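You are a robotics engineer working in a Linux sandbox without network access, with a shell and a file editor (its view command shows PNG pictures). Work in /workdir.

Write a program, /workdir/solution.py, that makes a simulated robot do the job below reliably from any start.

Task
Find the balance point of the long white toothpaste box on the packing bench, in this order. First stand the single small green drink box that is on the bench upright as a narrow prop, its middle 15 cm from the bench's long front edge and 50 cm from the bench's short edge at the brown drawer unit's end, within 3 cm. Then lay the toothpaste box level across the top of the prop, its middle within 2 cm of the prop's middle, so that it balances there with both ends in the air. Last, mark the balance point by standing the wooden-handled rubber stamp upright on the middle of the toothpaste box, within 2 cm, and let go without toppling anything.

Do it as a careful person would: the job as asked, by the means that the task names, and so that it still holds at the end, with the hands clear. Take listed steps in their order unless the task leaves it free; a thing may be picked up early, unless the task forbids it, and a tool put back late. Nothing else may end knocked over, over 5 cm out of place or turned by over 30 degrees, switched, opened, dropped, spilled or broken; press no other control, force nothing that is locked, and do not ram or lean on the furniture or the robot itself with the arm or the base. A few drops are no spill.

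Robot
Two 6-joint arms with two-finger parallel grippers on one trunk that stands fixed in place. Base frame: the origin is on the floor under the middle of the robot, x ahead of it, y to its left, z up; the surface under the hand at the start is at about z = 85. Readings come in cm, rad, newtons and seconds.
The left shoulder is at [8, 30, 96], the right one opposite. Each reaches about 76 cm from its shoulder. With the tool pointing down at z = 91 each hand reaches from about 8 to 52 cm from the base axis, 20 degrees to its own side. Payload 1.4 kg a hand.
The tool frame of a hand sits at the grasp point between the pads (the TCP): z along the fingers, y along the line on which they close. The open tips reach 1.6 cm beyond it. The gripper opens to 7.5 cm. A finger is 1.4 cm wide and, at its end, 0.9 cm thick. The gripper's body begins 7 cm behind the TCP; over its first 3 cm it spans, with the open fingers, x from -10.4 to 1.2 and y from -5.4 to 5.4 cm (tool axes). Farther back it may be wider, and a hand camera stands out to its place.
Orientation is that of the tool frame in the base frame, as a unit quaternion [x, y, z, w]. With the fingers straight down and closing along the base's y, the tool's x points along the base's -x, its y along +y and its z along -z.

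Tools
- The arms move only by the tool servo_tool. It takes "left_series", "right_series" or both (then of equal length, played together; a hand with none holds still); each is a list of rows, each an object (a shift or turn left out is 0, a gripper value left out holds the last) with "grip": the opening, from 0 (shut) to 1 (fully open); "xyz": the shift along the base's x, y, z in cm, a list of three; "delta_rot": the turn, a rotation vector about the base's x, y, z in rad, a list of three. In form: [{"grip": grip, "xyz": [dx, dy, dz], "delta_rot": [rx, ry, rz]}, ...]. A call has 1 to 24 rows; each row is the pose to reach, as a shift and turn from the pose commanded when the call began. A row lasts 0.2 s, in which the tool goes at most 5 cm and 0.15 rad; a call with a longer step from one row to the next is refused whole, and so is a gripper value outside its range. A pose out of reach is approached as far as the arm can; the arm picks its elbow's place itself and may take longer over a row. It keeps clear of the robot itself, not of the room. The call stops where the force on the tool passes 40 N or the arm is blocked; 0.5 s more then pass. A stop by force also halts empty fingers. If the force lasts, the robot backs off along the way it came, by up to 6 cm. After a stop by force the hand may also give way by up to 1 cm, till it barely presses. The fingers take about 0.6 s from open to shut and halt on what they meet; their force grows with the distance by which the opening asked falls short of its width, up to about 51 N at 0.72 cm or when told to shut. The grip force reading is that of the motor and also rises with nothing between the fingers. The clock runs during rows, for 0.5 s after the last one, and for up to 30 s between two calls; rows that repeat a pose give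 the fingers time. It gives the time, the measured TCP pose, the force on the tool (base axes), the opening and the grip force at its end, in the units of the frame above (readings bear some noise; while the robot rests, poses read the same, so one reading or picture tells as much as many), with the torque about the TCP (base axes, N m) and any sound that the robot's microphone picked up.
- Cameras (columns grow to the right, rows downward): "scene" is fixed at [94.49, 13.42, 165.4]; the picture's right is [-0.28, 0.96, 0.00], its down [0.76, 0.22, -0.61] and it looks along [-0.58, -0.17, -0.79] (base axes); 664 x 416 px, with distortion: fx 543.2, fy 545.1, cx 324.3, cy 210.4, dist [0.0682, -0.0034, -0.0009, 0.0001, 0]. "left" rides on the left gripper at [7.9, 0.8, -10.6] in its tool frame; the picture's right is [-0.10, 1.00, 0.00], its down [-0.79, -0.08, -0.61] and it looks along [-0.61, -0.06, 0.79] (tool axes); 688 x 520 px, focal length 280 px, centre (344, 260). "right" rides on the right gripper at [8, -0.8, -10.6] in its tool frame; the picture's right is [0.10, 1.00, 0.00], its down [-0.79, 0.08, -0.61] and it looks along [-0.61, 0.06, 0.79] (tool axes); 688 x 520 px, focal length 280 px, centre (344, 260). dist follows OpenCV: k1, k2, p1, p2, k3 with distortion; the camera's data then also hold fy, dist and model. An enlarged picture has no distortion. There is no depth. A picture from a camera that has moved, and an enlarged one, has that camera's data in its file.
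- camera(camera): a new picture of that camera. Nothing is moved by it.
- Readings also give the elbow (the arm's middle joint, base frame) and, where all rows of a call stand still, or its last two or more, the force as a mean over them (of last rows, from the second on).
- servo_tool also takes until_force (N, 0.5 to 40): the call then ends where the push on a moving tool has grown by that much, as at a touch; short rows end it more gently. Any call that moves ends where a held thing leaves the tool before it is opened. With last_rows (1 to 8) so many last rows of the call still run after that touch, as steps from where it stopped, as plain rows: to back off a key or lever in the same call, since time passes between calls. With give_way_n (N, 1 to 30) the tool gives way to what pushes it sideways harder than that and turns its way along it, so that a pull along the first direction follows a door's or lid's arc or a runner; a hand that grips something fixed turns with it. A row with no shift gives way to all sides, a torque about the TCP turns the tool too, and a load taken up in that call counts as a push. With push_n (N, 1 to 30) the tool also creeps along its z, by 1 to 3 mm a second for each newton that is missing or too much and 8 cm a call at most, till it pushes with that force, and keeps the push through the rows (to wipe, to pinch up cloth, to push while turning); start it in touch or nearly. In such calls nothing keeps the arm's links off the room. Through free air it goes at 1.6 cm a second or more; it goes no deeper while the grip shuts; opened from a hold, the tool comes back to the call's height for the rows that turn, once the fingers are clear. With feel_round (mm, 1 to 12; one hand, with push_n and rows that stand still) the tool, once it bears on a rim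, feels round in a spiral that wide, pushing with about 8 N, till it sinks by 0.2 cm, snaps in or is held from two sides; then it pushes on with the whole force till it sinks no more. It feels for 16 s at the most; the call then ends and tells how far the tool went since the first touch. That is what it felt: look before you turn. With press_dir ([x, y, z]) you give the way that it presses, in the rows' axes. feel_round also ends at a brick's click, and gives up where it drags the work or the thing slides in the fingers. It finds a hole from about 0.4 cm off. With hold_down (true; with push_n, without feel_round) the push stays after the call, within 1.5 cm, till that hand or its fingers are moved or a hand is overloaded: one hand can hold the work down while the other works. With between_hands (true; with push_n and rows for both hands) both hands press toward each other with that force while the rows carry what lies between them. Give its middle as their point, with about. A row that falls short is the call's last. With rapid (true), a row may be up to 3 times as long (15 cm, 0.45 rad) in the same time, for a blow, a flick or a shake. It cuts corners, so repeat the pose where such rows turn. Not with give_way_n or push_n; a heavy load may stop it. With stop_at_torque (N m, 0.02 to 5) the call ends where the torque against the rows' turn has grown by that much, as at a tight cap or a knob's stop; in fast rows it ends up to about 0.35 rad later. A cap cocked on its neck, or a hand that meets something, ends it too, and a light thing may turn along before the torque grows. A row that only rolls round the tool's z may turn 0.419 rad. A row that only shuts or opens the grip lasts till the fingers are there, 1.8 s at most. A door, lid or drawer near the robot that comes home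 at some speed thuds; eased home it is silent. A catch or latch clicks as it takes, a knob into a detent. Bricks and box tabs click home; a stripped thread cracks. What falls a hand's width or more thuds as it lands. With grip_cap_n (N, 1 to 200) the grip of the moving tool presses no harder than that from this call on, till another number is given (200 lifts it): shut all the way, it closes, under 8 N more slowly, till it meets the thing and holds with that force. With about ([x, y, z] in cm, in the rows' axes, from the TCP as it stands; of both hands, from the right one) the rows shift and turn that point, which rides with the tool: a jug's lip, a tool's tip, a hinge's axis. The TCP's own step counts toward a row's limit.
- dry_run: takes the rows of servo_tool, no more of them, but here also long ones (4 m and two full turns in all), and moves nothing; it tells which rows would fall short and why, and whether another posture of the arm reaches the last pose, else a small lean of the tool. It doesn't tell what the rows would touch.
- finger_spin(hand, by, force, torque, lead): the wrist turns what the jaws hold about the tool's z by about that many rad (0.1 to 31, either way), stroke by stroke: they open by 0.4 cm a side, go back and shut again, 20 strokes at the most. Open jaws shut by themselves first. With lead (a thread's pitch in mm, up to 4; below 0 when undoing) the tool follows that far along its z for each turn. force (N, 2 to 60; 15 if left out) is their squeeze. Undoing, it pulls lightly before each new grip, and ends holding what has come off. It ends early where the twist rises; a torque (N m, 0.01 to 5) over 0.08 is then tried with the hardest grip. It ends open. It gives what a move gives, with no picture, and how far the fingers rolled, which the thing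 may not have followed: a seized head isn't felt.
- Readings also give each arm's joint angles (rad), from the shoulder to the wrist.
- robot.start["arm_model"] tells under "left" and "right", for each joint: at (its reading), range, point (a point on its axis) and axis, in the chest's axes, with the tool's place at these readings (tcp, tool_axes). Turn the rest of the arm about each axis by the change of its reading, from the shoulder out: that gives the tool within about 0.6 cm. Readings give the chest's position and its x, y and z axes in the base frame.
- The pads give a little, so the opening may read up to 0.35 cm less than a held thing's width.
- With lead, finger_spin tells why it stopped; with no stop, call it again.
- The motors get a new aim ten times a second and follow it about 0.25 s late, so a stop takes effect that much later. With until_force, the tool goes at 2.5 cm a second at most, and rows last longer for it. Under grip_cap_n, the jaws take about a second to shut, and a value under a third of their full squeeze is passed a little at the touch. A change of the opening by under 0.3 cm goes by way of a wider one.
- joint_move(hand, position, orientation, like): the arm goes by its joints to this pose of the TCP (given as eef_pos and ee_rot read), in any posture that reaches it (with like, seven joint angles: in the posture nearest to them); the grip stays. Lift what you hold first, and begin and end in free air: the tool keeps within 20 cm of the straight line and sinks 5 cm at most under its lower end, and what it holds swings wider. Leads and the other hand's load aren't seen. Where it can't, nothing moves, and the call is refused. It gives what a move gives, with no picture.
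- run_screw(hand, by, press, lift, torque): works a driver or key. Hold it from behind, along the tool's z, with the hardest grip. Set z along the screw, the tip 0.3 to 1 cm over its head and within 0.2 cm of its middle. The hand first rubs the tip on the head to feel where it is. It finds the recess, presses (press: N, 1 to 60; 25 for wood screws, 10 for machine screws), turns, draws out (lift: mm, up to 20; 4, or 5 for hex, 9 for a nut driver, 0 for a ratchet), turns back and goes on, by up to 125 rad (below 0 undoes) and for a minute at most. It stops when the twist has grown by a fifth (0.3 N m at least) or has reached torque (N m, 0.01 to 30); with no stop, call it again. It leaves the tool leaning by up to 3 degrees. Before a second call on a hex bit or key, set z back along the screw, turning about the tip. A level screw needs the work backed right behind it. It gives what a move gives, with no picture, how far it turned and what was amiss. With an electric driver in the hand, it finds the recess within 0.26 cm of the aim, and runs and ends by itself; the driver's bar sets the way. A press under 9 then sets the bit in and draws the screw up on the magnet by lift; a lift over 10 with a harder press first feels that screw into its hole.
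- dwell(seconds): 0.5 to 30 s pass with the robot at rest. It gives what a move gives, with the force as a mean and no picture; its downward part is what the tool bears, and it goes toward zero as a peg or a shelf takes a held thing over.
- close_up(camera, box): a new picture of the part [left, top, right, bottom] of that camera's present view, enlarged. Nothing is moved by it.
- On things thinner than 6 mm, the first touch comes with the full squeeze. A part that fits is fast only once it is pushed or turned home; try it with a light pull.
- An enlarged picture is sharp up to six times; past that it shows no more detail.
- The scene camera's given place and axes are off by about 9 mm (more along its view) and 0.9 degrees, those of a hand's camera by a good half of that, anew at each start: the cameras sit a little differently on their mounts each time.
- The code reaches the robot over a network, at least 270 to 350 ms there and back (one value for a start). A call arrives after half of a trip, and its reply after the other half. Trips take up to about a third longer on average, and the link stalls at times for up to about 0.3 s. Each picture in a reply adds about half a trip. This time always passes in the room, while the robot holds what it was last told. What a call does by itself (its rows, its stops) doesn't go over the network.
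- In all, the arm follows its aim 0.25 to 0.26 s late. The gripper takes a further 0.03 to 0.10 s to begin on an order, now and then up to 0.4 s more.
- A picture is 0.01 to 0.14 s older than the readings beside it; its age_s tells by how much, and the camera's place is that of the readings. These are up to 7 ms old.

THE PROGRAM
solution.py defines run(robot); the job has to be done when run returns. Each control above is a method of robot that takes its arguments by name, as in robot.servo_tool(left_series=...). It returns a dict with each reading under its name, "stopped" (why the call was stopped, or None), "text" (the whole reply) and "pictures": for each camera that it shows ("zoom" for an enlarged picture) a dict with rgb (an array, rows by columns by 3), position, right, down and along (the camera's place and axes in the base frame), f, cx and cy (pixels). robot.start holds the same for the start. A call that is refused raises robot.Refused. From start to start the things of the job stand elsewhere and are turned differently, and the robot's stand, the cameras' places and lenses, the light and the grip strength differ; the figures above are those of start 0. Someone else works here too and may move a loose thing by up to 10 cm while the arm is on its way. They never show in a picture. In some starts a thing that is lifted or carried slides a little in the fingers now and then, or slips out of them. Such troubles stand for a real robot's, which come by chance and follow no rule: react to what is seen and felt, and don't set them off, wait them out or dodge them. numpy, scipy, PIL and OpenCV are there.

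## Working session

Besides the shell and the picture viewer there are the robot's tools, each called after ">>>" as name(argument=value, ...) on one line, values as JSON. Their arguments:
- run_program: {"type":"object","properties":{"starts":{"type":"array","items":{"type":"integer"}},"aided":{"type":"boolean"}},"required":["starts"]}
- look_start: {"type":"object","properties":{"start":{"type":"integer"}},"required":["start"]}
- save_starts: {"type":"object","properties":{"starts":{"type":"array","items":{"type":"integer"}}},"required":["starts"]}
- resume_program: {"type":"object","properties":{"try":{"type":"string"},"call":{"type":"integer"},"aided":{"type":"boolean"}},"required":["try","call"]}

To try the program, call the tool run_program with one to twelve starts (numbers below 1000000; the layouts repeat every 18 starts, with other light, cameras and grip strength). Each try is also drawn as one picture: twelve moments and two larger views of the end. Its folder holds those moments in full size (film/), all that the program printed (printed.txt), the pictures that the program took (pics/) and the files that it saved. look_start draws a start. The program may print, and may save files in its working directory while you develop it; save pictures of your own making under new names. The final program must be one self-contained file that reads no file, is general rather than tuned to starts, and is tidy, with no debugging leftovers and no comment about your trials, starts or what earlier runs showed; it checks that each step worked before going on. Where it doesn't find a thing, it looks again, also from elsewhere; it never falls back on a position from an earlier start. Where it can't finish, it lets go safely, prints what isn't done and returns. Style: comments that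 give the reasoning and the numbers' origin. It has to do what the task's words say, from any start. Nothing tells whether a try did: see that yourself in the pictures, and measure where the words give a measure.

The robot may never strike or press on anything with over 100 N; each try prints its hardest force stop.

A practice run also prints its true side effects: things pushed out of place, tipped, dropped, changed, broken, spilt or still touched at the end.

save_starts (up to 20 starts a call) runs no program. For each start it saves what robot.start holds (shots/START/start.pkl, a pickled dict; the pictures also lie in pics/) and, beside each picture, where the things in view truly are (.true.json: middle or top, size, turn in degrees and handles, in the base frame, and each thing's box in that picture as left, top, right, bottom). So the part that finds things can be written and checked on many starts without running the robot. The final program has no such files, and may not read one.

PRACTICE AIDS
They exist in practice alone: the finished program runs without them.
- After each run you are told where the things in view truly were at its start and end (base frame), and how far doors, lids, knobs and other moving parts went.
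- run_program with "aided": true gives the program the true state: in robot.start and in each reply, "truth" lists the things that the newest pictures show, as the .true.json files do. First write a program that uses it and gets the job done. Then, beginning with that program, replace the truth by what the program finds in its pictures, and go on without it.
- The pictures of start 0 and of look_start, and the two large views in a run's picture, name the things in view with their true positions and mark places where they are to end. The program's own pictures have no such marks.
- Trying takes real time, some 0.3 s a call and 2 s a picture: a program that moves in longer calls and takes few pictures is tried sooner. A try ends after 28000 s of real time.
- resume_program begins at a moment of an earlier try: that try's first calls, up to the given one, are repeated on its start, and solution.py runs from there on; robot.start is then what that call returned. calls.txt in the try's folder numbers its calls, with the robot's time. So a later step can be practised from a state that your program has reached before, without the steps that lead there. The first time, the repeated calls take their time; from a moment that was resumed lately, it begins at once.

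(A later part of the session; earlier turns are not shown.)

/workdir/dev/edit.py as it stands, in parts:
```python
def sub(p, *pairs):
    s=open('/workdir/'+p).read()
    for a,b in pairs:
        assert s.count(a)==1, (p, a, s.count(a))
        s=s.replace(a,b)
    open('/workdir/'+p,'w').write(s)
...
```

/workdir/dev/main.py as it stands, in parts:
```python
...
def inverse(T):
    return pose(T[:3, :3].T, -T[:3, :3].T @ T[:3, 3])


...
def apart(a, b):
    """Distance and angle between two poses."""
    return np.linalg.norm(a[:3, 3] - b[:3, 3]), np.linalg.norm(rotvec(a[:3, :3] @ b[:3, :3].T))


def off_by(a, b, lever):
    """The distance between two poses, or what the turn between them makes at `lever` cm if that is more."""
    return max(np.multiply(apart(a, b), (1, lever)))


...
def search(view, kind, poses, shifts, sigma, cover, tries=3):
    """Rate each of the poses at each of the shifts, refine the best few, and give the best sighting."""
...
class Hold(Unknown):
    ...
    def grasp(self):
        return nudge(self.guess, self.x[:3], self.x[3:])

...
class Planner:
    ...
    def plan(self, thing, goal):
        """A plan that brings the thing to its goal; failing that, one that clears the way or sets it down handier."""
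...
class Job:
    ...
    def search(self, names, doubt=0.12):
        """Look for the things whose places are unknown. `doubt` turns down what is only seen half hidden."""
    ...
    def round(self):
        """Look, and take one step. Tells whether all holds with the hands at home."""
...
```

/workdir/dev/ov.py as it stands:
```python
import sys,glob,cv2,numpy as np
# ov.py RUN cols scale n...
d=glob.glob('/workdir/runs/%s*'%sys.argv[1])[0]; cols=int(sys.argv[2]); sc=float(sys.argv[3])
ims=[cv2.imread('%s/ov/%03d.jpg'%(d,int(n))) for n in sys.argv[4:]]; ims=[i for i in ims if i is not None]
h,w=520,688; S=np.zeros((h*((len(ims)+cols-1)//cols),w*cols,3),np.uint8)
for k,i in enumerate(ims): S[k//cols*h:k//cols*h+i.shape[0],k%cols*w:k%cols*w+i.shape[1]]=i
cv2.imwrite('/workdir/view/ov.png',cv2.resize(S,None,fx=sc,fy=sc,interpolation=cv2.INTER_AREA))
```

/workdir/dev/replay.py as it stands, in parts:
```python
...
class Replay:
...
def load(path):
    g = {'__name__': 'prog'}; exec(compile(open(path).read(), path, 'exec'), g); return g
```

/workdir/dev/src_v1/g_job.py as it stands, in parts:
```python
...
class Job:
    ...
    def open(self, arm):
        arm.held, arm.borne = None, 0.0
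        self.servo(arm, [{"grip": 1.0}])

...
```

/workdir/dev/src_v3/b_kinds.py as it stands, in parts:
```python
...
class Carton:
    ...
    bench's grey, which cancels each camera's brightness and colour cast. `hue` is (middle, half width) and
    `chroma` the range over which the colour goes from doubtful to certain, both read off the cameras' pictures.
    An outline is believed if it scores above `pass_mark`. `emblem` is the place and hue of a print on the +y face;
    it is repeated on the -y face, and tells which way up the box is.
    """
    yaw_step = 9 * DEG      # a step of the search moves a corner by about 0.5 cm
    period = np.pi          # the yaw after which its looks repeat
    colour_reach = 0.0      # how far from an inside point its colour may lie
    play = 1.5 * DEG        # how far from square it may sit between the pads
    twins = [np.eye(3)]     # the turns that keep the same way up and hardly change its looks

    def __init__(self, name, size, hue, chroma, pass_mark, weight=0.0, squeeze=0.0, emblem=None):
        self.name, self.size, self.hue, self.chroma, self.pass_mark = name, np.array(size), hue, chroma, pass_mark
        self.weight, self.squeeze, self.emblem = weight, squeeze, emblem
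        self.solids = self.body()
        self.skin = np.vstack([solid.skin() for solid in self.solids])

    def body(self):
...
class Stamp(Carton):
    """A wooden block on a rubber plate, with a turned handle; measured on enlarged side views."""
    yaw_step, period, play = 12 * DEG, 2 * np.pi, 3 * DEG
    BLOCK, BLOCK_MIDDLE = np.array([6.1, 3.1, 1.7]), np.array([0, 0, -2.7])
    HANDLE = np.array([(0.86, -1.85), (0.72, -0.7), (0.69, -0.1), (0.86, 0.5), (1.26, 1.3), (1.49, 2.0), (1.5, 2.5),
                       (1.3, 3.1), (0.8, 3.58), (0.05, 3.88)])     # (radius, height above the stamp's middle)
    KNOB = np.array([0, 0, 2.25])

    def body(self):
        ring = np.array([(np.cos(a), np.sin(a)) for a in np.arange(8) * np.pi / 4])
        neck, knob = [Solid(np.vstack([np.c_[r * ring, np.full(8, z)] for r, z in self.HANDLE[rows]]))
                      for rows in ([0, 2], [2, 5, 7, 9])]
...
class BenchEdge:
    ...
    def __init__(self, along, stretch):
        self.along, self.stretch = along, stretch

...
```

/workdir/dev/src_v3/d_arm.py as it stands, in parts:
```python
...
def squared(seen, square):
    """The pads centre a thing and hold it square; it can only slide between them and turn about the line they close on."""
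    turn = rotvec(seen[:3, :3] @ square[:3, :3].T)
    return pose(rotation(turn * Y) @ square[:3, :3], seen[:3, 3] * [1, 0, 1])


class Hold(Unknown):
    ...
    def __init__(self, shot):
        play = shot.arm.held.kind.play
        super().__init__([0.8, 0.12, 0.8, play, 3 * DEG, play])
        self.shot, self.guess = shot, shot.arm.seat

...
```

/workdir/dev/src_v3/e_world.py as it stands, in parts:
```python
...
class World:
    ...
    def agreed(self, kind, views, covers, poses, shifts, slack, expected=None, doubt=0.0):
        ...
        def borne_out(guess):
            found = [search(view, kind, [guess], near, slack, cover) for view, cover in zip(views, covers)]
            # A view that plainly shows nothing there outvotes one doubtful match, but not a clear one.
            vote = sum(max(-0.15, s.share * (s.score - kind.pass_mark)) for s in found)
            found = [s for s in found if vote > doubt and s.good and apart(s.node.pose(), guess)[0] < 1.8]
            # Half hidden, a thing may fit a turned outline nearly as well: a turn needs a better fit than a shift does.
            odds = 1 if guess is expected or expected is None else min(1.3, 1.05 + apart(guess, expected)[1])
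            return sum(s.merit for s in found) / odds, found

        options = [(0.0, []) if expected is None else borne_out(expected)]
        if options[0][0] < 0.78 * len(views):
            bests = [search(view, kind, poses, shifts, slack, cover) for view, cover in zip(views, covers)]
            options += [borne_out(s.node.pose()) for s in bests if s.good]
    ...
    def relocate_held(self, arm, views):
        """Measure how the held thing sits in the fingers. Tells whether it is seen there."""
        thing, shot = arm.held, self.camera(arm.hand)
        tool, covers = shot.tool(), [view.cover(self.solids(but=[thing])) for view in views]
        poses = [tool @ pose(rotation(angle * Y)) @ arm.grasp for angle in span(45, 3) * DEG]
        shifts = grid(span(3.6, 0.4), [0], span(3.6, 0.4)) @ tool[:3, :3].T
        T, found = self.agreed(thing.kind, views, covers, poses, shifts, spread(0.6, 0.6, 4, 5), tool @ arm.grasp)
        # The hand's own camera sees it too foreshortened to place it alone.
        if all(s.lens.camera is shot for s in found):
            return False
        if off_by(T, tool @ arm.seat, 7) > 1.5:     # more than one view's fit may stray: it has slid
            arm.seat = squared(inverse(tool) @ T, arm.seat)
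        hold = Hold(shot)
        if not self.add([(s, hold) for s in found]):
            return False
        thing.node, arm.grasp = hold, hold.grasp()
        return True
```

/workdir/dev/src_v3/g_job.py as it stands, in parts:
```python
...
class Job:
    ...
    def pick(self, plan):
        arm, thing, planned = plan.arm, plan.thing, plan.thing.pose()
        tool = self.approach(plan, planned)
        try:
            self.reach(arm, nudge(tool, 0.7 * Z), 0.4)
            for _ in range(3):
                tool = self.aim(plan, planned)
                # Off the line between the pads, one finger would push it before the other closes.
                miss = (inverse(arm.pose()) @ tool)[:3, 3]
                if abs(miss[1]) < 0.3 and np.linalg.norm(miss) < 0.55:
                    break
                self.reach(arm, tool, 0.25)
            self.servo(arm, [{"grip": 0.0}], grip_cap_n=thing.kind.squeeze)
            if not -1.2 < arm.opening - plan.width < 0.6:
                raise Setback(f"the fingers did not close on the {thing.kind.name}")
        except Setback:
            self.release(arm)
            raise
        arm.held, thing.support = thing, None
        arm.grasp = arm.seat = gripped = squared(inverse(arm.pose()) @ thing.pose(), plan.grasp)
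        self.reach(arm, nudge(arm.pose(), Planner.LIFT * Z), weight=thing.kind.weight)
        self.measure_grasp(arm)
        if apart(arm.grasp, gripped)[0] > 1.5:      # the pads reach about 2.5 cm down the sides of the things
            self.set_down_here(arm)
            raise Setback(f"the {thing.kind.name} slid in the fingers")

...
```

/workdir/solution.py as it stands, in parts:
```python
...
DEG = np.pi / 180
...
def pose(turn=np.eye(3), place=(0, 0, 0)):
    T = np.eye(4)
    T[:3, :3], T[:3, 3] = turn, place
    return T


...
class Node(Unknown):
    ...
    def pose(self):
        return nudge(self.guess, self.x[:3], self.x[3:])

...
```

View /workdir/view/a.png

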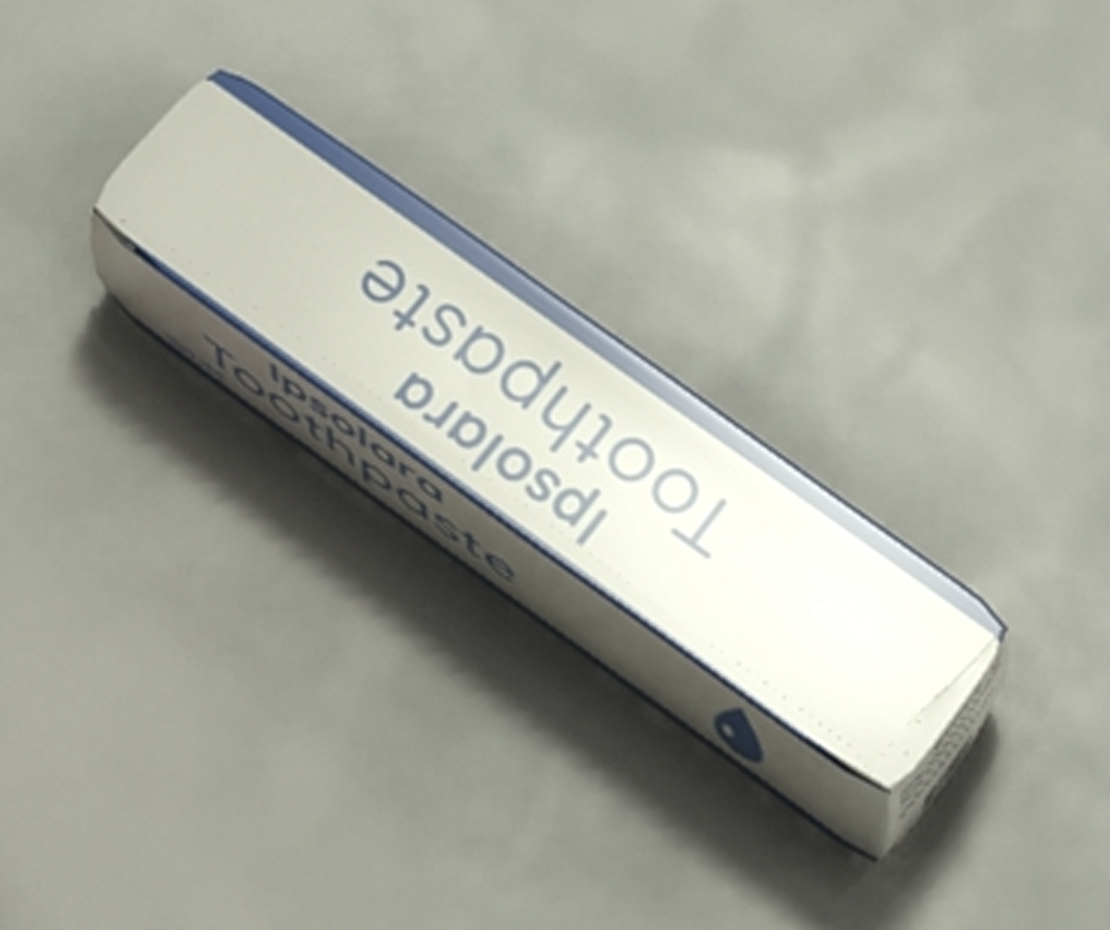

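```bash
cd /workdir && cat dev/util.py | head -50; cat runs/016_start104/pics/008_zoom.json | head -c 600
```

```text
import sys,pickle,json,time,glob
sys.path.insert(0,'/workdir/dev')
import main as M
from main import *
np.set_printoptions(precision=2,suppress=True,linewidth=220)
def tpose(t): return pose(rotation(t['yaw']*DEG*Z),t['centre'])
KEY={'drink box':'barley','toothpaste box':'tooth','stamp':'rubber','pink box':'pink'}
def truth_of(truth,kind,near=None):
    c=[t for t in truth if t['name'].startswith(KEY[kind.name]) and 'centre' in t]
    if not c: return None
    return min(c,key=lambda t:np.linalg.norm(np.array(t['centre'])-near)) if near is not None else c[0]
def err(T,t):
    e=T[:3,3]-t['centre']; y=(np.degrees(np.arctan2(T[1,0],T[0,0]))-t['yaw']+90)%180-90 if 'yaw' in t else np.nan
    return np.r_[e,y,lean(T)/DEG]
def overlay(view,sights,scale=1,label=''):
    im=cv2.resize(view.rgb,None,fx=scale,fy=scale).copy()
    for s in sights:
        if not s.usable: continue
        P=apply(inverse(view.camera.pose())@s.node.pose(),s.points); uv=view.pixels(P)
        for p in uv: cv2.circle(im,tuple(int(round((v+.5)*scale-.5)) for v in p),1,(0,255,255) if s.good else (255,0,0),-1)
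        p=uv.min(0)*scale; cv2.putText(im,'%.2f e%.2f c%.2f s%.2f'%(s.score,s.edge,s.colour,s.share),(int(p[0]),max(24,int(p[1])-3)),0,.4,(255,255,0))
    cv2.putText(im,label,(3,12),0,.45,(255,255,255))
    return im
def sheet(ims,cols,out,sc=1):
    h=max(i.shape[0] for i in ims);w=max(i.shape[1] for i in ims); S=np.zeros((h*((len(ims)+cols-1)//cols),w*cols,3),np.uint8)
    for k,i in enumerate(ims): S[k//cols*h:k//cols*h+i.shape[0],k%cols*w:k%cols*w+i.shape[1]]=i
    cv2.imwrite(out,cv2.resize(S,None,fx=sc,fy=sc,interpolation=cv2.INTER_AREA)[...,::-1])
class Fake:
    def __init__(s,start): s.start=start
FE=[(35,49),(30,54),(35,49),(35,54),(35,49),(30,54),(30,54),(35,49),(30,59),(35,59),(30,59),(30,54),(35,49),(30,59),(30,59),(30,49),(30,59),(35,49)]
{"position": [66.25, 52.65, 163.24], "right": [-0.8384, 0.545, 0.0], "down": [0.4299, 0.6613, -0.6148], "along": [-0.3351, -0.5154, -0.7887], "f": 1426.7, "cx": 336.9, "cy": -166.3, "age_s": 0.033}
```

```bash
cd /workdir && python dev/ov.py 016_start107 3 0.7 208 209 210 236 237 238 248 249 250 2>&1 | tail -3
```

```text
(no output)
```

View /workdir/view/ov.png

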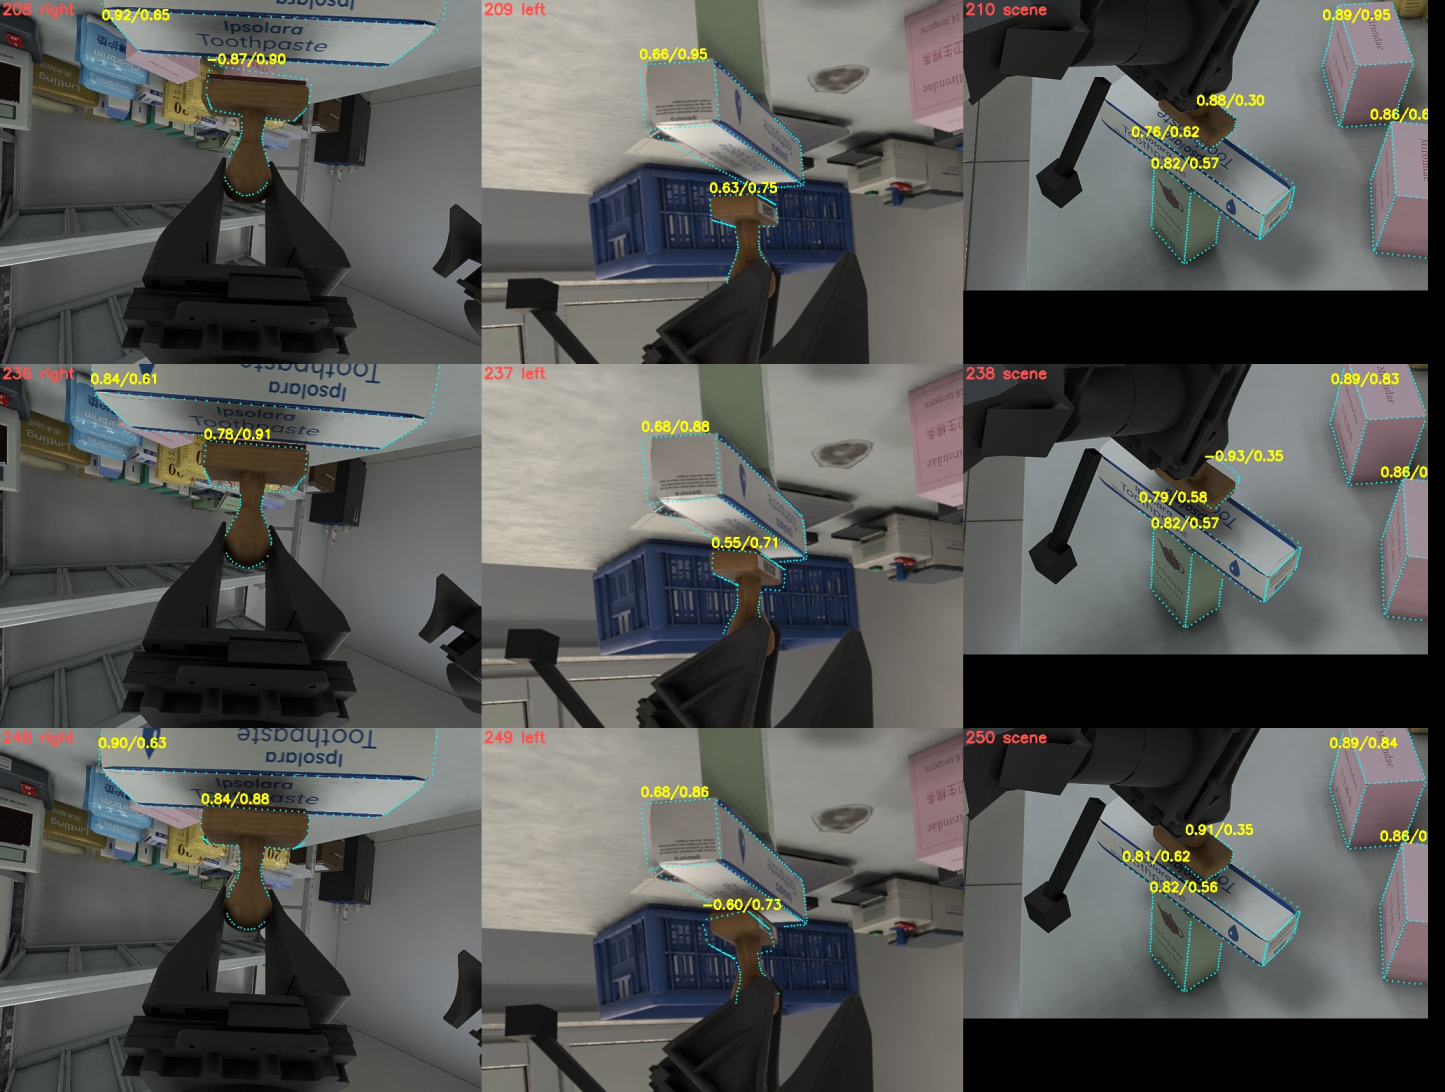

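```bash
cd /workdir && cat > dev/heldstat.py <<'E'
import re,glob,sys,numpy as np,collections
R=collections.defaultdict(list)
for f in sorted(sum([glob.glob('runs/%s*/trace.txt'%p) for p in sys.argv[1:]],[])):
    kind=None
    for l in open(f):
        m=re.search(r'PLAN (\w+)',l)
        if m: kind=m.group(1)
        m=re.search(r'held \(([-\d. ]+) y(-?\d+) l([\d.]+)\) (.*) grasp.* t(\d+) err \[(.*)\]',l)
        if m and kind:
            le=float(m.group(3)); le=min(le,180-le)
            R[kind].append((le,float(m.group(5)),len(m.group(4).split()),f.split('/')[1],l[:10]))
        if 'held FAILED' in l: R[kind+' failed'].append(0)
for k,v in R.items():
    if 'failed' in k: print(k,len(v)); continue
    a=np.array([x[:3] for x in v]); d=abs(a[:,0]-a[:,1])
    print(k,len(v),'abs err pct',np.percentile(d,[50,75,90,97,100]).round(1),'true tilt',np.percentile(a[:,1],[50,75,90,97,100]))
    for x in sorted(v,key=lambda x:-abs(x[0]-x[1]))[:6]: print('    ',x)
E
python dev/heldstat.py 012 013 014 015 016
```

```text
toothpaste 155 abs err pct [ 1.1  2.2 85.  88.9 90. ] true tilt [ 1.  2.  6. 90. 92.]
     (0.0, 90.0, 1, '013_start17', '[112 261s]')
     (89.9, 0.0, 3, '013_start17', '[ 98 230s]')
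     (0.1, 90.0, 1, '013_start17', '[117 271s]')
     (0.5, 90.0, 1, '013_start17', '[129 291s]')
     (0.6, 90.0, 1, '013_start17', '[121 279s]')
     (0.4, 89.0, 1, '013_start17', '[106 251s]')
stamp 168 abs err pct [ 1.6  2.8  5.3 10.6 24.6] true tilt [ 2.  4.  7. 10. 25.]
     (25.6, 1.0, 2, '014_start17', '[205 463s]')
     (24.0, 0.0, 3, '016_start108', '[156 282s]')
     (23.7, 1.0, 2, '014_start17', '[199 463s]')
     (0.4, 12.0, 2, '012_start11', '[295 586s]')
     (1.3, 12.0, 2, '012_start11', '[279 553s]')
     (1.4, 12.0, 2, '012_start11', '[301 596s]')
toothpaste failed 3
stamp failed 5
```

```bash
cd /workdir && grep -n -A32 "PLAN stamp" runs/016_start108/trace.txt | cut -c1-200 | tail -24; python dev/heldstat.py 014 015 016
```

```text
104-[150 272s]     DROPPED scene stamp 0.83/0.84
105-[150 272s]   relocate stamp (49.6 -17.7 88.9 y61 l0.0) r0.78 l0.66 true [50.4, -16.7, 88.9] y60.0 t0 err [-0.77 -1.03 -0.02]
106-[153 282s]     reach right (49.6 -17.6 94.6 y151 l125.0) miss [ 0.1  -0.08  0.28] 0.4 deg
107-[156 282s]   held (50.3 -17.8 91.9 y65 l24.0) r0.81 l0.83 s0.77 grasp [ 2.22 -0.03  0.49] true [50.5, -16.7, 92.5] y60.0 t0 err [-0.17 -1.13 -0.63]
108-[156 282s]   slid 0.96
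109-[156 282s] picked width 2.95
110-[157 293s]     reach right (51.1 -18.2 109.0 y-176 l112.4) miss [ 0.16  0.14 -0.06] 0.8 deg
111-[158 296s]     reach right (49.4 -1.3 110.9 y-117 l100.9) miss [-0.19 -0.45  0.56] 1.1 deg
112-[161 296s]   held (48.3 -0.4 110.0 y146 l22.3) r0.86 l0.70 s0.95 grasp [ 1.86 -0.03  1.4 ] true [48.8, -0.1, 110.2] y150.0 t25 err [-0.45 -0.35 -0.17]
113-[164 310s]     reach right (49.4 -1.6 110.0 y-114 l121.9) miss [-0.05  0.03  0.01] 0.3 deg
114-[167 310s]   held (49.6 -1.5 108.1 y156 l2.2) r0.85 l0.73 s0.94 grasp [ 1.9  -0.05  1.17] true [49.9, -0.8, 108.1] y159.0 t3 err [-0.34 -0.73 -0.04]
115-[169 321s]     reach right (49.4 -1.5 110.0 y-114 l120.8) miss [ 0.03 -0.05  0.08] 0.5 deg
116-[172 321s]   held (49.5 -1.5 107.7 y157 l1.1) r0.86 l0.70 s0.95 grasp [ 1.89 -0.06  1.19] true [49.8, -0.8, 107.7] y158.0 t5 err [-0.34 -0.72  0.01]
117-[172 321s]   lined up 2.5 [ 0.06 -0.08  2.5 ]
118-[173 329s]     reach right (49.4 -1.5 108.4 y-116 l119.9) miss [0.09 0.04 0.03] 0.3 deg
119-[176 329s]   held (49.5 -1.5 106.2 y157 l0.5) r0.87 l0.66 s0.94 grasp [ 1.89 -0.08  1.22] true [49.8, -0.6, 106.2] y157.0 t6 err [-0.35 -0.86 -0.  ]
120-[176 329s]   lined up 1.0 [ 0.05 -0.    0.98]
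121-[179 340s]   lowered gap -0.05
122-[183 341s]   held (49.6 -1.7 105.2 y155 l1.1) r0.87 l0.65 s0.89 grasp [ 1.87 -0.04  1.28] true [50.0, -0.8, 105.2] y155.0 t6 err [-0.37 -0.85  0.02]
123-[185 353s]     reach right (47.1 -7.5 112.4 y-115 l118.8) miss [0.33 0.29 0.  ] 0.3 deg
124-[188 353s] review 
125-        drink box (49.8 -1.4 91.3 y35 l0.3) n20 true [50.2, -0.4, 91.2] yNone tNone err [-0.43 -1.01  0.06] 
126-        toothpaste box (49.4 -1.5 99.4 y-12 l1.6) n20 true [49.7, -0.5, 99.3] y-11.0 t1 err [-0.33 -0.99  0.1 ] 
127-        stamp (49.5 -1.3 105.1 y152 l1.1) n3 true [49.9, -0.4, 105.1] y155.0 t1 err [-0.38 -0.93 -0.  ] [49.56 -2.19 85.  ]
toothpaste 66 abs err pct [ 0.6  1.2  1.8  2.  22.2] true tilt [1.   1.75 2.   2.   2.  ]
     (23.2, 1.0, 2, '016_start106', '[103 178s]')
     (2.1, 0.0, 3, '015_start103', '[234 469s]')
     (2.0, 0.0, 3, '015_start103', '[240 469s]')
     (1.9000000000000057, 0.0, 3, '014_start100', '[ 95 184s]')
     (0.19999999999998863, 2.0, 3, '014_start100', '[109 210s]')
     (0.2, 2.0, 3, '015_start100', '[118 216s]')
stamp 75 abs err pct [ 1.5  2.7  5.5 19.8 24.6] true tilt [ 2.    3.    5.    8.78 25.  ]
     (25.6, 1.0, 2, '014_start17', '[205 463s]')
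     (24.0, 0.0, 3, '016_start108', '[156 282s]')
     (23.7, 1.0, 2, '014_start17', '[199 463s]')
     (9.3, 0.0, 2, '014_start17', '[188 445s]')
     (10.1, 2.0, 2, '016_start107', '[250 541s]')
     (9.2, 2.0, 2, '016_start107', '[238 514s]')
toothpaste failed 3
stamp failed 5
```

```bash
cd /workdir && python dev/ov.py 016_start108 3 0.7 154 155 156 159 160 161 162 163 164 2>&1 | tail -3
```

```text
[ WARN:0@0.050] global loadsave.cpp:275 findDecoder imread_('/workdir/runs/016_start108/ov/162.jpg'): can't open/read file: check file path/integrity
[ WARN:0@0.050] global loadsave.cpp:275 findDecoder imread_('/workdir/runs/016_start108/ov/163.jpg'): can't open/read file: check file path/integrity
[ WARN:0@0.050] global loadsave.cpp:275 findDecoder imread_('/workdir/runs/016_start108/ov/164.jpg'): can't open/read file: check file path/integrity
```

View /workdir/view/ov.png

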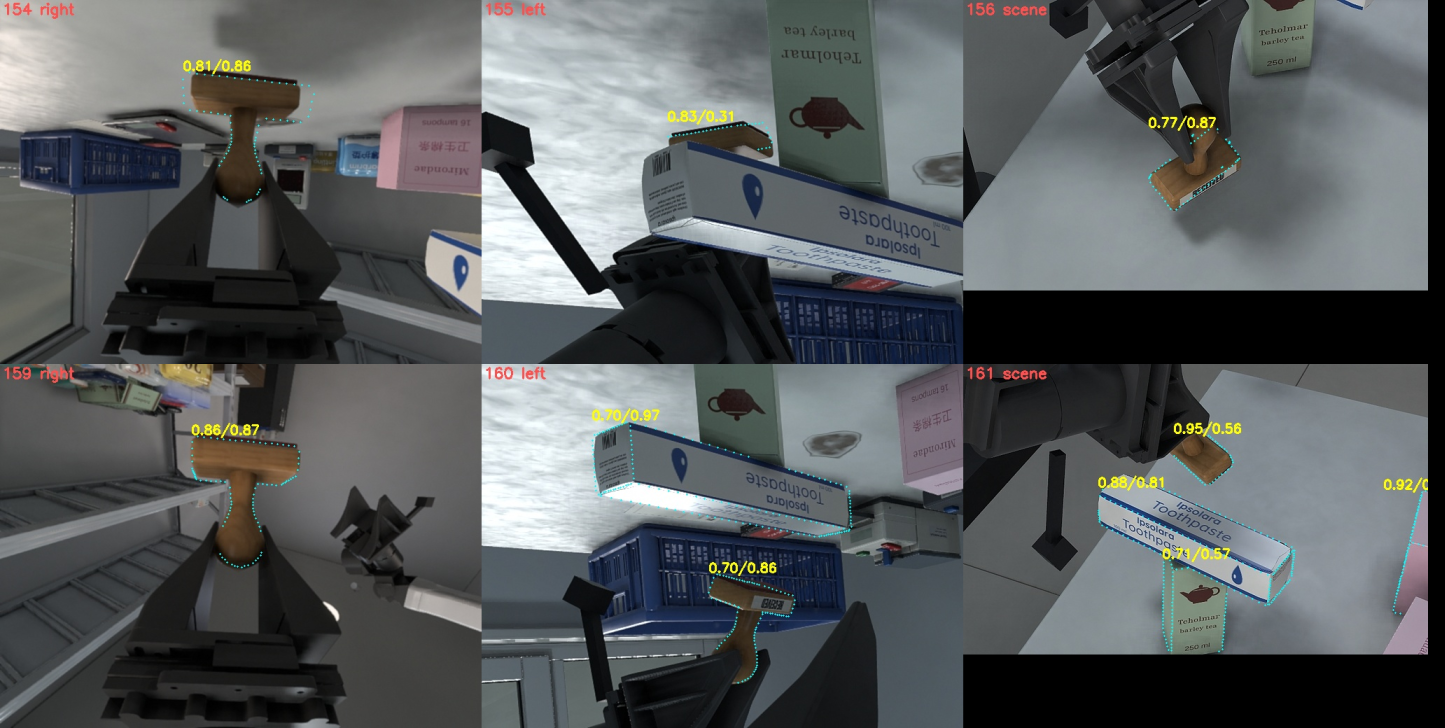

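```bash
cd /workdir && for f in runs/01[2-6]*/trace.txt; do awk '/PLAN/{k=$0} /held \(/{ if (k ~ /stamp/ && !s) {match($0,/ t[0-9]+ /); t=substr($0,RSTART,RLENGTH); match($0,/ l[0-9.]+\)/); printf "%s%s| ", t, substr($0,RSTART,RLENGTH); s=1} } /PLAN/{s=0}' $f; done; echo; cat dev/replay.py | head -60; cat dev/mkds.py | head -50
```

```text
 t1  l6.0)|  t0  l5.1)|  t0  l0.5)|  t1  l2.6)|  t1  l2.5)|  t0  l5.3)|  t0  l1.5)|  t0  l5.2)|  t0  l6.7)|  t1  l0.6)|  t0  l2.3)|  t0  l2.2)|  t0  l1.6)|  t1  l2.3)|  t0  l4.8)|  t0  l0.7)|  t1  l3.8)|  t0  l9.3)|  t0  l3.3)|  t0  l2.5)|  t0  l1.9)|  t0  l1.9)|  t0  l1.9)|  t0  l1.3)|  t0  l2.1)|  t0  l0.6)|  t0  l1.0)|  t1  l1.3)|  t0  l24.0)| 
"""Serve a logged try to a program again. Pictures are looked up by stop and camera; servo calls advance."""
import pickle, glob, os, re
import numpy as np, cv2
class End(Exception): pass
class Replay:
    class Refused(Exception): pass
    def __init__(s, run, upto=10**9):
        s.dir = glob.glob('/workdir/runs/' + run)[0]; s.upto = upto
        f = open(s.dir + '/log.pkl', 'rb'); s.log = []
        while len(s.log) <= upto:
            try: s.log.append(pickle.load(f))
            except EOFError: break
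        files = sorted((p for p in glob.glob(s.dir + '/pics/*.png') if not os.path.basename(p).startswith('000_')), key=lambda p: int(os.path.basename(p).split('_')[0]))
        s.files = dict(zip([n for n, e in enumerate(s.log) if n and e[2]['pictures']], files))
        s.start = s.log[0][2]
        for k, p in s.start['pictures'].items(): p['rgb'] = cv2.imread('%s/pics/000_%s.png' % (s.dir, k))[..., ::-1].copy()
        s.n = 0
    def reply(s, n):
        r = dict(s.log[n][2]); r['pictures'] = {k: dict(p, rgb=cv2.imread(s.files[n])[..., ::-1].copy()) for k, p in r['pictures'].items()}
        return r
    def servo_tool(s, **kw):
        s.n += 1
        while s.n < len(s.log) and s.log[s.n][0] != 'servo_tool': s.n += 1
        if s.n >= len(s.log): raise End
        return s.reply(s.n)
    def picture(s, name, camera):
        a = s.n
        while s.log[a][0] not in ('servo_tool', 'start'): a -= 1
        b = s.n + 1
        while b < len(s.log) and s.log[b][0] != 'servo_tool': b += 1
        if s.n + 1 >= len(s.log): raise End
        order = list(range(s.n + 1, b)) + list(range(s.n, a, -1))
        c = [n for n in order if s.log[n][1].get('camera') == camera]
        c = [n for n in c if s.log[n][0] == name] or c
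        if not c: raise End
        s.n = max(s.n, c[0]); r = s.reply(c[0]); p = list(r['pictures'].values())[0]
        r['pictures'] = {'zoom' if name == 'close_up' else camera: p}
        return r
    def camera(s, camera): return s.picture('camera', camera)
    def close_up(s, camera, box): return s.picture('close_up', camera)
def load(path):
    g = {'__name__': 'prog'}; exec(compile(open(path).read(), path, 'exec'), g); return g
# mkds.py RUN upto : replay with the run's own code; save views with true poses (shifted by the estimate's common error)
import sys, os; sys.path.insert(0, '/workdir/dev')
from replay import *
d = '/tmp/rp_' + sys.argv[1]; os.makedirs(d, exist_ok=True); os.chdir(d)
R = Replay(sys.argv[1], int(sys.argv[2])); g = load(R.dir + '/solution.py')
g['_flush'] = lambda keep: g['_VIEWS'].__delitem__(slice(0, -8))
if '_SAB' in g: g['_SAB'] = {}
out = []; seen = set(); off = {}
old = g['World'].agreed
def agreed(w, kind, views, covers, *a, **k):
    r = old(w, kind, views, covers, *a, **k)
    L = g['_L']; key = (L.n, kind.name)
    t = [t for n, t in L.truth.items() if n.startswith(g['_KEY'][kind.name]) and 'centre' in t]
    if kind.name != 'pink box' and t and key not in seen and len(views) > 1:
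        t = t[0]
        if r[1] and len(r[1]) > 1 and np.linalg.norm(r[0][:3, 3] - t['centre']) < 2.5:
            off[0] = np.mean([s.node.pose()[:3, 3] for s in r[1]], 0) - t['centre']
        if 0 in off:
            seen.add(key)
            out.append(dict(n=L.n, kind=kind.name, truth=dict(t), off=off[0].copy(), est=r[0], held=any(a.held and a.held.kind is kind for a in w.arms.values()),
                views=[dict(name=getattr(getattr(v.camera, 'arm', None), 'hand', 'scene'), png=cv2.imencode('.png', v.rgb)[1], f=v.f, centre=v.centre, grey=v.grey, cam=v.camera.pose(), cover=c.astype(np.float32)) for v, c in zip(views, covers)]))
    return r
g['World'].agreed = agreed
try: g['run'](R)
except End: pass
pickle.dump(out, open('/workdir/ds/%s.pkl' % sys.argv[1], 'wb')); print(sys.argv[1], len(out))
```

```bash
cd /workdir && cat > dev/mkheld.py <<'E'
# mkheld.py RUN : replay with the run's own code; pickle-free evaluation hook prints the hypotheses of relocate_held
import sys, os; sys.path.insert(0, '/workdir/dev')
from replay import *
d = '/tmp/rp_' + sys.argv[1]; os.makedirs(d, exist_ok=True); os.chdir(d)
R = Replay(sys.argv[1], int(sys.argv[2])); g = load(R.dir + '/solution.py')
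g['_flush'] = lambda keep: g['_VIEWS'].__delitem__(slice(0, -8))
if '_SAB' in g: g['_SAB'] = {}
old = g['World'].agreed; S = g['search']; DEG = g['DEG']
def agreed(w, kind, views, covers, poses, shifts, slack, expected=None, doubt=0.0):
    held = any(a.held and a.held.kind is kind for a in w.arms.values())
    if held and kind.name == 'stamp':
        def search(view, kind, poses, shifts, sigma, cover):
            s = S(view, kind, poses, shifts, sigma, cover)
            a = g['apart'](s.node.pose(), expected)
            print('   ', 'FULL' if len(poses) > 1 else 'near', getattr(getattr(view.camera, 'arm', None), 'hand', 'scene'), '%.2f/%.2f  off %.2f cm %.1f deg' % (s.score, s.share, a[0], a[1] / DEG))
            return s
        g['search'] = search; print('call', g['_L'].n)
    r = old(w, kind, views, covers, poses, shifts, slack, expected, doubt); g['search'] = S
    return r
g['World'].agreed = agreed
try: g['run'](R)
except End: pass
E
export OMP_NUM_THREADS=1 OPENBLAS_NUM_THREADS=1; (python dev/mkheld.py 016_start108 162 > /tmp/h108.txt 2>&1 &) ; python dev/mkheld.py 016_start107 251 > /tmp/h107.txt 2>&1; tail -30 /tmp/h108.txt; tail -70 /tmp/h107.txt
```

```text
    near scene 0.69/0.68  off 0.90 cm 2.9 deg
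    FULL right 0.88/0.87  off 0.45 cm 6.4 deg
    FULL left 0.86/0.37  off 2.00 cm 42.4 deg
    FULL scene 0.77/0.84  off 0.77 cm 24.9 deg
    near right 0.88/0.87  off 0.39 cm 7.3 deg
    near left 0.95/0.28  off 1.04 cm 5.1 deg
    near scene 0.76/0.75  off 1.66 cm 12.3 deg
    near right 0.68/1.00  off 1.87 cm 36.5 deg
    near left 0.85/0.38  off 1.77 cm 43.1 deg
    near scene 0.60/0.63  off 2.31 cm 39.4 deg
    near right 0.81/0.86  off 1.07 cm 24.0 deg
    near left 0.83/0.31  off 1.07 cm 21.8 deg
    near scene 0.77/0.87  off 0.80 cm 27.1 deg
call 161
    near right 0.80/0.88  off 0.21 cm 0.9 deg
    near left 0.50/0.87  off 0.42 cm 6.0 deg
    near scene 0.42/0.61  off 1.70 cm 4.1 deg
    FULL right 0.86/0.88  off 1.18 cm 17.1 deg
    FULL left 0.62/0.87  off 0.83 cm 24.3 deg
    FULL scene 0.95/0.56  off 0.73 cm 36.1 deg
    near right 0.86/0.88  off 1.16 cm 17.1 deg
    near left 0.61/0.86  off 0.65 cm 20.4 deg
    near scene 0.93/0.56  off 1.35 cm 26.6 deg
    near right 0.86/0.87  off 0.94 cm 20.0 deg
    near left 0.70/0.86  off 0.65 cm 22.3 deg
    near scene 0.95/0.56  off 1.53 cm 30.1 deg
    near right 0.81/0.93  off 0.51 cm 29.9 deg
    near left 0.70/0.86  off 0.62 cm 23.8 deg
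    near scene 0.95/0.55  off 1.54 cm 34.2 deg
calls 162 cpu 123
    near scene 0.92/0.24  off 0.40 cm 13.9 deg
    near right 0.88/0.87  off 0.11 cm 5.8 deg
    near left 0.78/0.82  off 1.24 cm 2.8 deg
    near scene 0.89/0.32  off 1.64 cm 2.6 deg
    near right 0.79/0.97  off 0.45 cm 18.4 deg
    near left 0.57/0.74  off 0.61 cm 18.4 deg
    near scene 0.94/0.37  off 1.05 cm 24.5 deg
call 232
    near right 0.86/0.90  off 0.55 cm 6.9 deg
    near left 0.59/0.76  off 0.98 cm 2.6 deg
    near scene 0.89/0.35  off 0.39 cm 3.5 deg
    FULL right 0.86/0.87  off 0.49 cm 8.1 deg
    FULL left 0.65/0.81  off 0.27 cm 3.0 deg
    FULL scene 0.91/0.45  off 0.73 cm 18.3 deg
    near right 0.85/0.88  off 0.54 cm 9.3 deg
    near left 0.58/0.81  off 1.03 cm 2.5 deg
    near scene 0.93/0.28  off 0.66 cm 11.7 deg
    near right 0.85/0.89  off 0.50 cm 6.8 deg
    near left 0.78/0.83  off 1.23 cm 2.8 deg
    near scene 0.89/0.36  off 0.13 cm 3.9 deg
    near right 0.78/0.96  off 0.83 cm 17.7 deg
    near left 0.65/0.73  off 0.40 cm 7.8 deg
    near scene 0.91/0.45  off 0.76 cm 19.1 deg
call 238
    near right 0.87/0.91  off 0.12 cm 5.1 deg
    near left 0.58/0.83  off 1.02 cm 1.8 deg
    near scene 0.90/0.29  off 1.26 cm 3.2 deg
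    FULL right 0.87/0.92  off 0.23 cm 5.7 deg
    FULL left 0.52/0.84  off 0.55 cm 3.7 deg
    FULL scene 0.91/0.35  off 0.64 cm 17.1 deg
    near right 0.87/0.91  off 0.16 cm 7.9 deg
    near left 0.58/0.83  off 1.09 cm 2.6 deg
    near scene 0.91/0.26  off 0.36 cm 6.9 deg
    near right 0.78/0.91  off 0.31 cm 15.1 deg
    near left 0.55/0.71  off 0.43 cm 7.3 deg
    near scene 0.93/0.35  off 1.10 cm 18.9 deg
call 244
    near right 0.85/0.94  off 0.55 cm 4.5 deg
    near left 0.79/0.76  off 1.08 cm 5.1 deg
    near scene 0.84/0.39  off 0.29 cm 2.0 deg
    FULL right 0.88/0.87  off 0.33 cm 13.3 deg
    FULL left 0.65/0.84  off 0.55 cm 18.0 deg
    FULL scene 0.85/0.47  off 1.08 cm 12.1 deg
    near right 0.88/0.87  off 0.20 cm 15.1 deg
    near left 0.75/0.81  off 1.10 cm 9.9 deg
    near scene 0.92/0.30  off 1.50 cm 18.8 deg
    near right 0.87/0.87  off 0.13 cm 16.2 deg
    near left 0.75/0.80  off 1.53 cm 16.0 deg
    near scene 0.92/0.29  off 1.02 cm 19.7 deg
    near right 0.79/0.95  off 0.30 cm 9.0 deg
    near left 0.51/0.71  off 0.32 cm 2.7 deg
    near scene 0.81/0.48  off 0.90 cm 14.2 deg
call 250
    near right 0.84/0.88  off 0.23 cm 8.1 deg
    near left 0.60/0.73  off 0.44 cm 1.8 deg
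    near scene 0.91/0.35  off 1.23 cm 1.5 deg
    FULL right 0.85/0.88  off 0.25 cm 9.8 deg
    FULL left 0.63/0.73  off 0.17 cm 1.9 deg
    FULL scene 0.93/0.40  off 0.86 cm 17.6 deg
    near right 0.84/0.88  off 0.25 cm 10.7 deg
    near left 0.75/0.80  off 0.64 cm 5.9 deg
    near scene 0.93/0.26  off 0.91 cm 16.3 deg
    near right 0.84/0.86  off 0.30 cm 7.8 deg
    near left 0.60/0.75  off 1.05 cm 1.8 deg
    near scene 0.87/0.35  off 0.81 cm 2.7 deg
    near right 0.73/0.95  off 0.66 cm 13.1 deg
    near left 0.65/0.73  off 0.67 cm 12.0 deg
    near scene 0.93/0.41  off 0.91 cm 19.6 deg
Setback: the stamp would not line up with its place
calls 251 cpu 273
```

```bash
cd /workdir && export OMP_NUM_THREADS=1 OPENBLAS_NUM_THREADS=1; sed -i "s/kind.name == 'stamp'/kind.name.startswith(sys.argv[3])/" dev/mkheld.py; (python dev/mkheld.py 016_start104 122 tooth > /tmp/h104.txt 2>&1 &) ; python dev/mkheld.py 016_start107 94 tooth > /tmp/h107.txt 2>&1; sleep 45; tail -14 /tmp/h104.txt; tail -14 /tmp/h107.txt; python - <<'E'
import cv2,numpy as np
ims=[cv2.imread('runs/016_start%d/ov/%03d.jpg'%(s,n)) for s,a in ((104,119),(106,162),(107,91)) for n in range(a,a+3)]
h,w=520,688; S=np.zeros((h*3,w*3,3),np.uint8)
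for k,i in enumerate(ims): S[k//3*h:k//3*h+i.shape[0],k%3*w:k%3*w+i.shape[1]]=i
cv2.imwrite('view/ov.png',cv2.resize(S,None,fx=.7,fy=.7,interpolation=cv2.INTER_AREA))
E
```

```text
call 93
    near left 0.81/0.59  off 0.11 cm 0.4 deg
    near right 0.87/0.18  off 0.25 cm 1.0 deg
    near scene 0.91/0.21  off 1.11 cm 2.7 deg
    FULL left 0.56/0.90  off 3.06 cm 4.8 deg
    FULL right 0.87/0.17  off 0.80 cm 2.7 deg
    FULL scene 0.67/0.17  off 2.67 cm 42.9 deg
calls 94 cpu 82
```

View /workdir/view/ov.png

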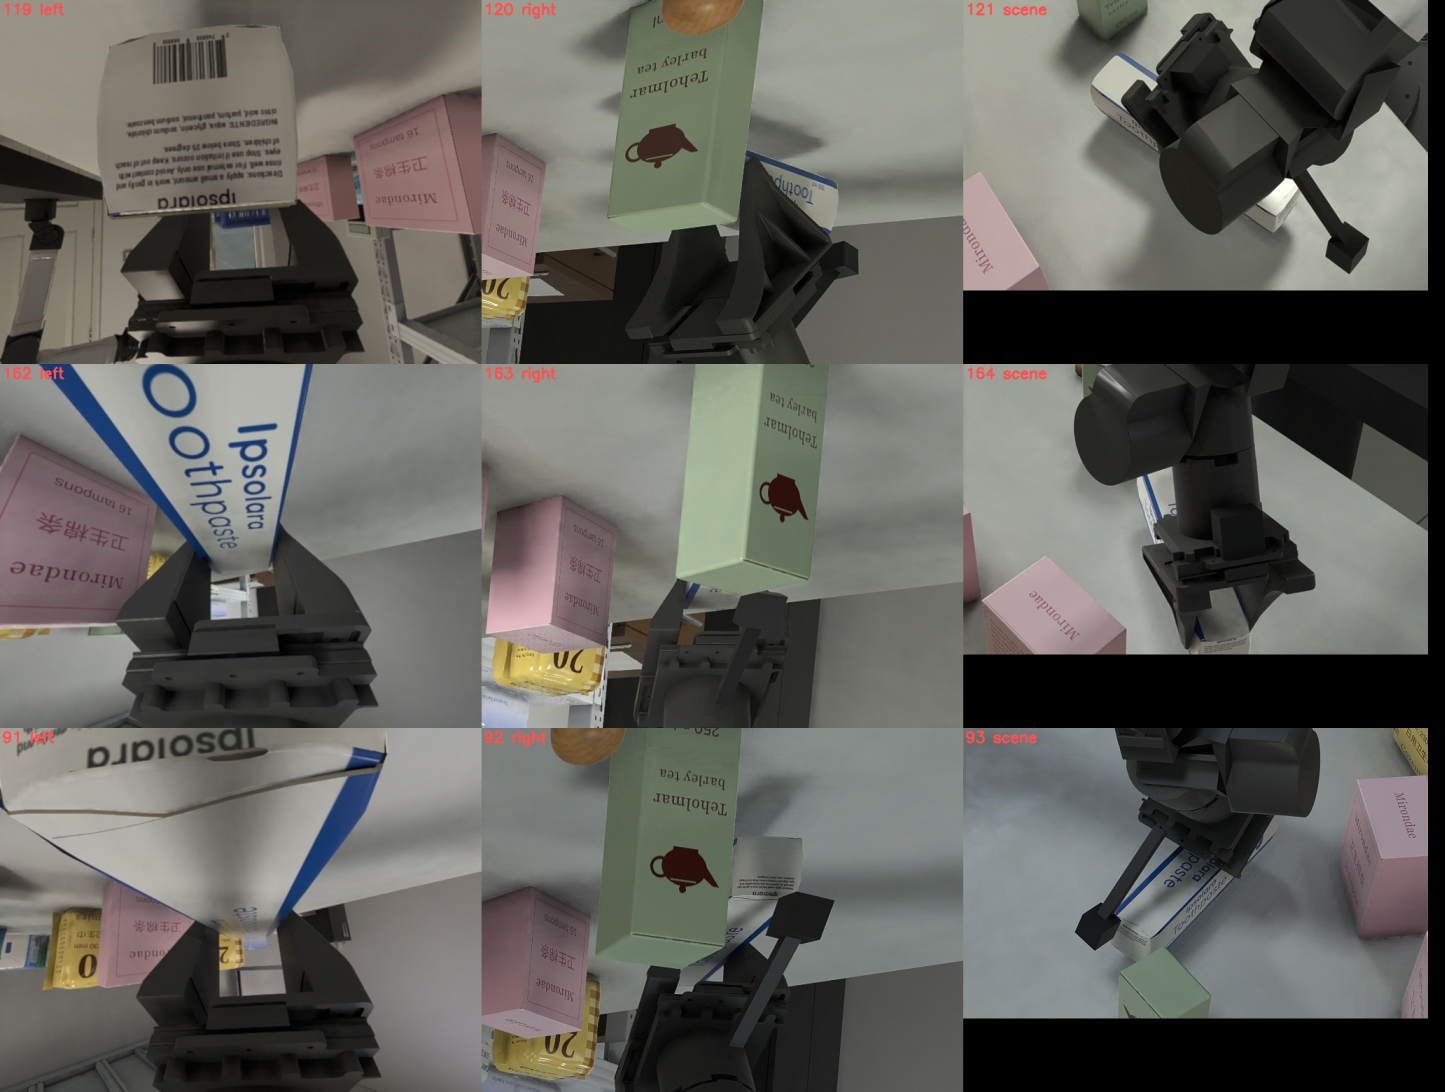

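```bash
cd /workdir && cat dev/edit.py && python - <<'E'
import sys; sys.path.insert(0,'dev')
from edit import *
sub('src/e_world.py',
('''            # Half hidden, a thing may fit a turned outline nearly as well: a turn needs a better fit than a shift does.
            odds = 1 if guess is expected or expected is None else min(1.3, 1.05 + apart(guess, expected)[1])
            return sum(s.merit for s in found) / odds, found

        options = [(0.0, []) if expected is None else borne_out(expected)]
        if options[0][0] < 0.78 * len(views):
''','''            # Half hidden, a thing may fit a turned outline nearly as well: a turn needs a better fit than a shift does.
            handicap = 0 if guess is expected or expected is None else min(0.2, 0.04 + apart(guess, expected)[1])
            return vote - handicap if found else -np.inf, found

        options = [(-np.inf, []) if expected is None else borne_out(expected)]
        if sum(s.merit for s in options[0][1]) < 0.78 * len(views):
'''),
('''        if off_by(T, tool @ arm.seat, 7) > 1.5:     # more than one view's fit may stray: it has slid
            arm.seat = squared(inverse(tool) @ T, arm.seat)
''','''        # One view's fit may stray by itself. If all have shifted, or all have turned, it has slid in the fingers.
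        shifted, turned = np.min([apart(s.node.pose(), tool @ arm.seat) for s in found], axis=0) > (1.2, 10 * DEG)
        if shifted or turned:
            seen = squared(inverse(tool) @ T, arm.seat)
            arm.seat = pose((seen if turned else arm.seat)[:3, :3], seen[:3, 3])
'''))
sub('src/d_arm.py',
('''        play = shot.arm.held.kind.play
        super().__init__([0.8, 0.12, 0.8, play, 3 * DEG, play])
''','''        super().__init__([0.8, 0.12, 0.8, 1.3 * DEG, shot.arm.held.kind.swivel, 1.3 * DEG])
'''))
sub('src/b_kinds.py',
('''    play = 1.5 * DEG        # how far from square it may sit between the pads
''','''    flat = True             # the pads turn it square to themselves as they shut
    swivel = 3 * DEG        # how far its weight may turn it about the line they close on
'''),
('''    yaw_step, period, play = 12 * DEG, 2 * np.pi, 3 * DEG
''','''    yaw_step, period = 12 * DEG, 2 * np.pi
    flat, swivel = False, 1 * DEG       # held by its round knob, and too light to turn there
'''))
sub('src/g_job.py',
('''        arm.held, thing.support = thing, None
        arm.grasp = arm.seat = gripped = squared(inverse(arm.pose()) @ thing.pose(), plan.grasp)
''','''        arm.held, thing.support, seen = thing, None, inverse(arm.pose()) @ thing.pose()
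        arm.grasp = arm.seat = gripped = squared(seen, plan.grasp if thing.kind.flat else seen)
'''))
E
dev/build.sh dev; cat dev/r1.py
```

```text
def sub(p, *pairs):
    s=open('/workdir/'+p).read()
    for a,b in pairs:
        assert s.count(a)==1, (p, a, s.count(a))
        s=s.replace(a,b)
    open('/workdir/'+p,'w').write(s)
def between(p, a, b, new):
    s=open('/workdir/'+p).read(); i=s.index(a); j=s.index(b,i) if b else len(s)
    open('/workdir/'+p,'w').write(s[:i]+new+s[j:])
import sys, os; sys.path.insert(0, '/workdir/dev')
from replay import *
os.makedirs('/tmp/rp', exist_ok=True); os.chdir('/tmp/rp')
R = Replay(sys.argv[1], int(sys.argv[2])); g = load(sys.argv[3] if len(sys.argv) > 3 else R.dir + '/solution.py')
jobs = []; old = g['Job'].__init__
def init(s, r): jobs.append(s); old(s, r)
g['Job'].__init__ = init
try: g['run'](R)
except End: pass
w = jobs[0].world; globals().update({k: g[k] for k in ('apply', 'inverse', 'DEG')})
for s in w.sightings:
    pts = apply(inverse(s.lens.camera.pose()) @ s.node.pose(), s.points)
    miss = np.sum((s.found - s.lens.pixels(pts)) * s.normals, 1) / s.noise
    print(getattr(getattr(s.lens.camera, 'arm', None), 'hand', 'scene'), getattr(s.kind, 'name', 'edge'), s.node.pose()[:2, 3].round(1), 'score %.2f share %.2f' % (s.score, s.share), 'inl %.2f' % (np.sum(s.weight * (abs(miss) < 2)) / s.weight.sum()), 'rms %.1f' % np.sqrt(np.sum(s.weight * miss ** 2) / s.weight.sum()))
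print(w.scene.x[:3], w.scene.x[3:] / DEG, [a.offsets.x / DEG for a in w.arms.values()], w.end and w.prop_place())
```

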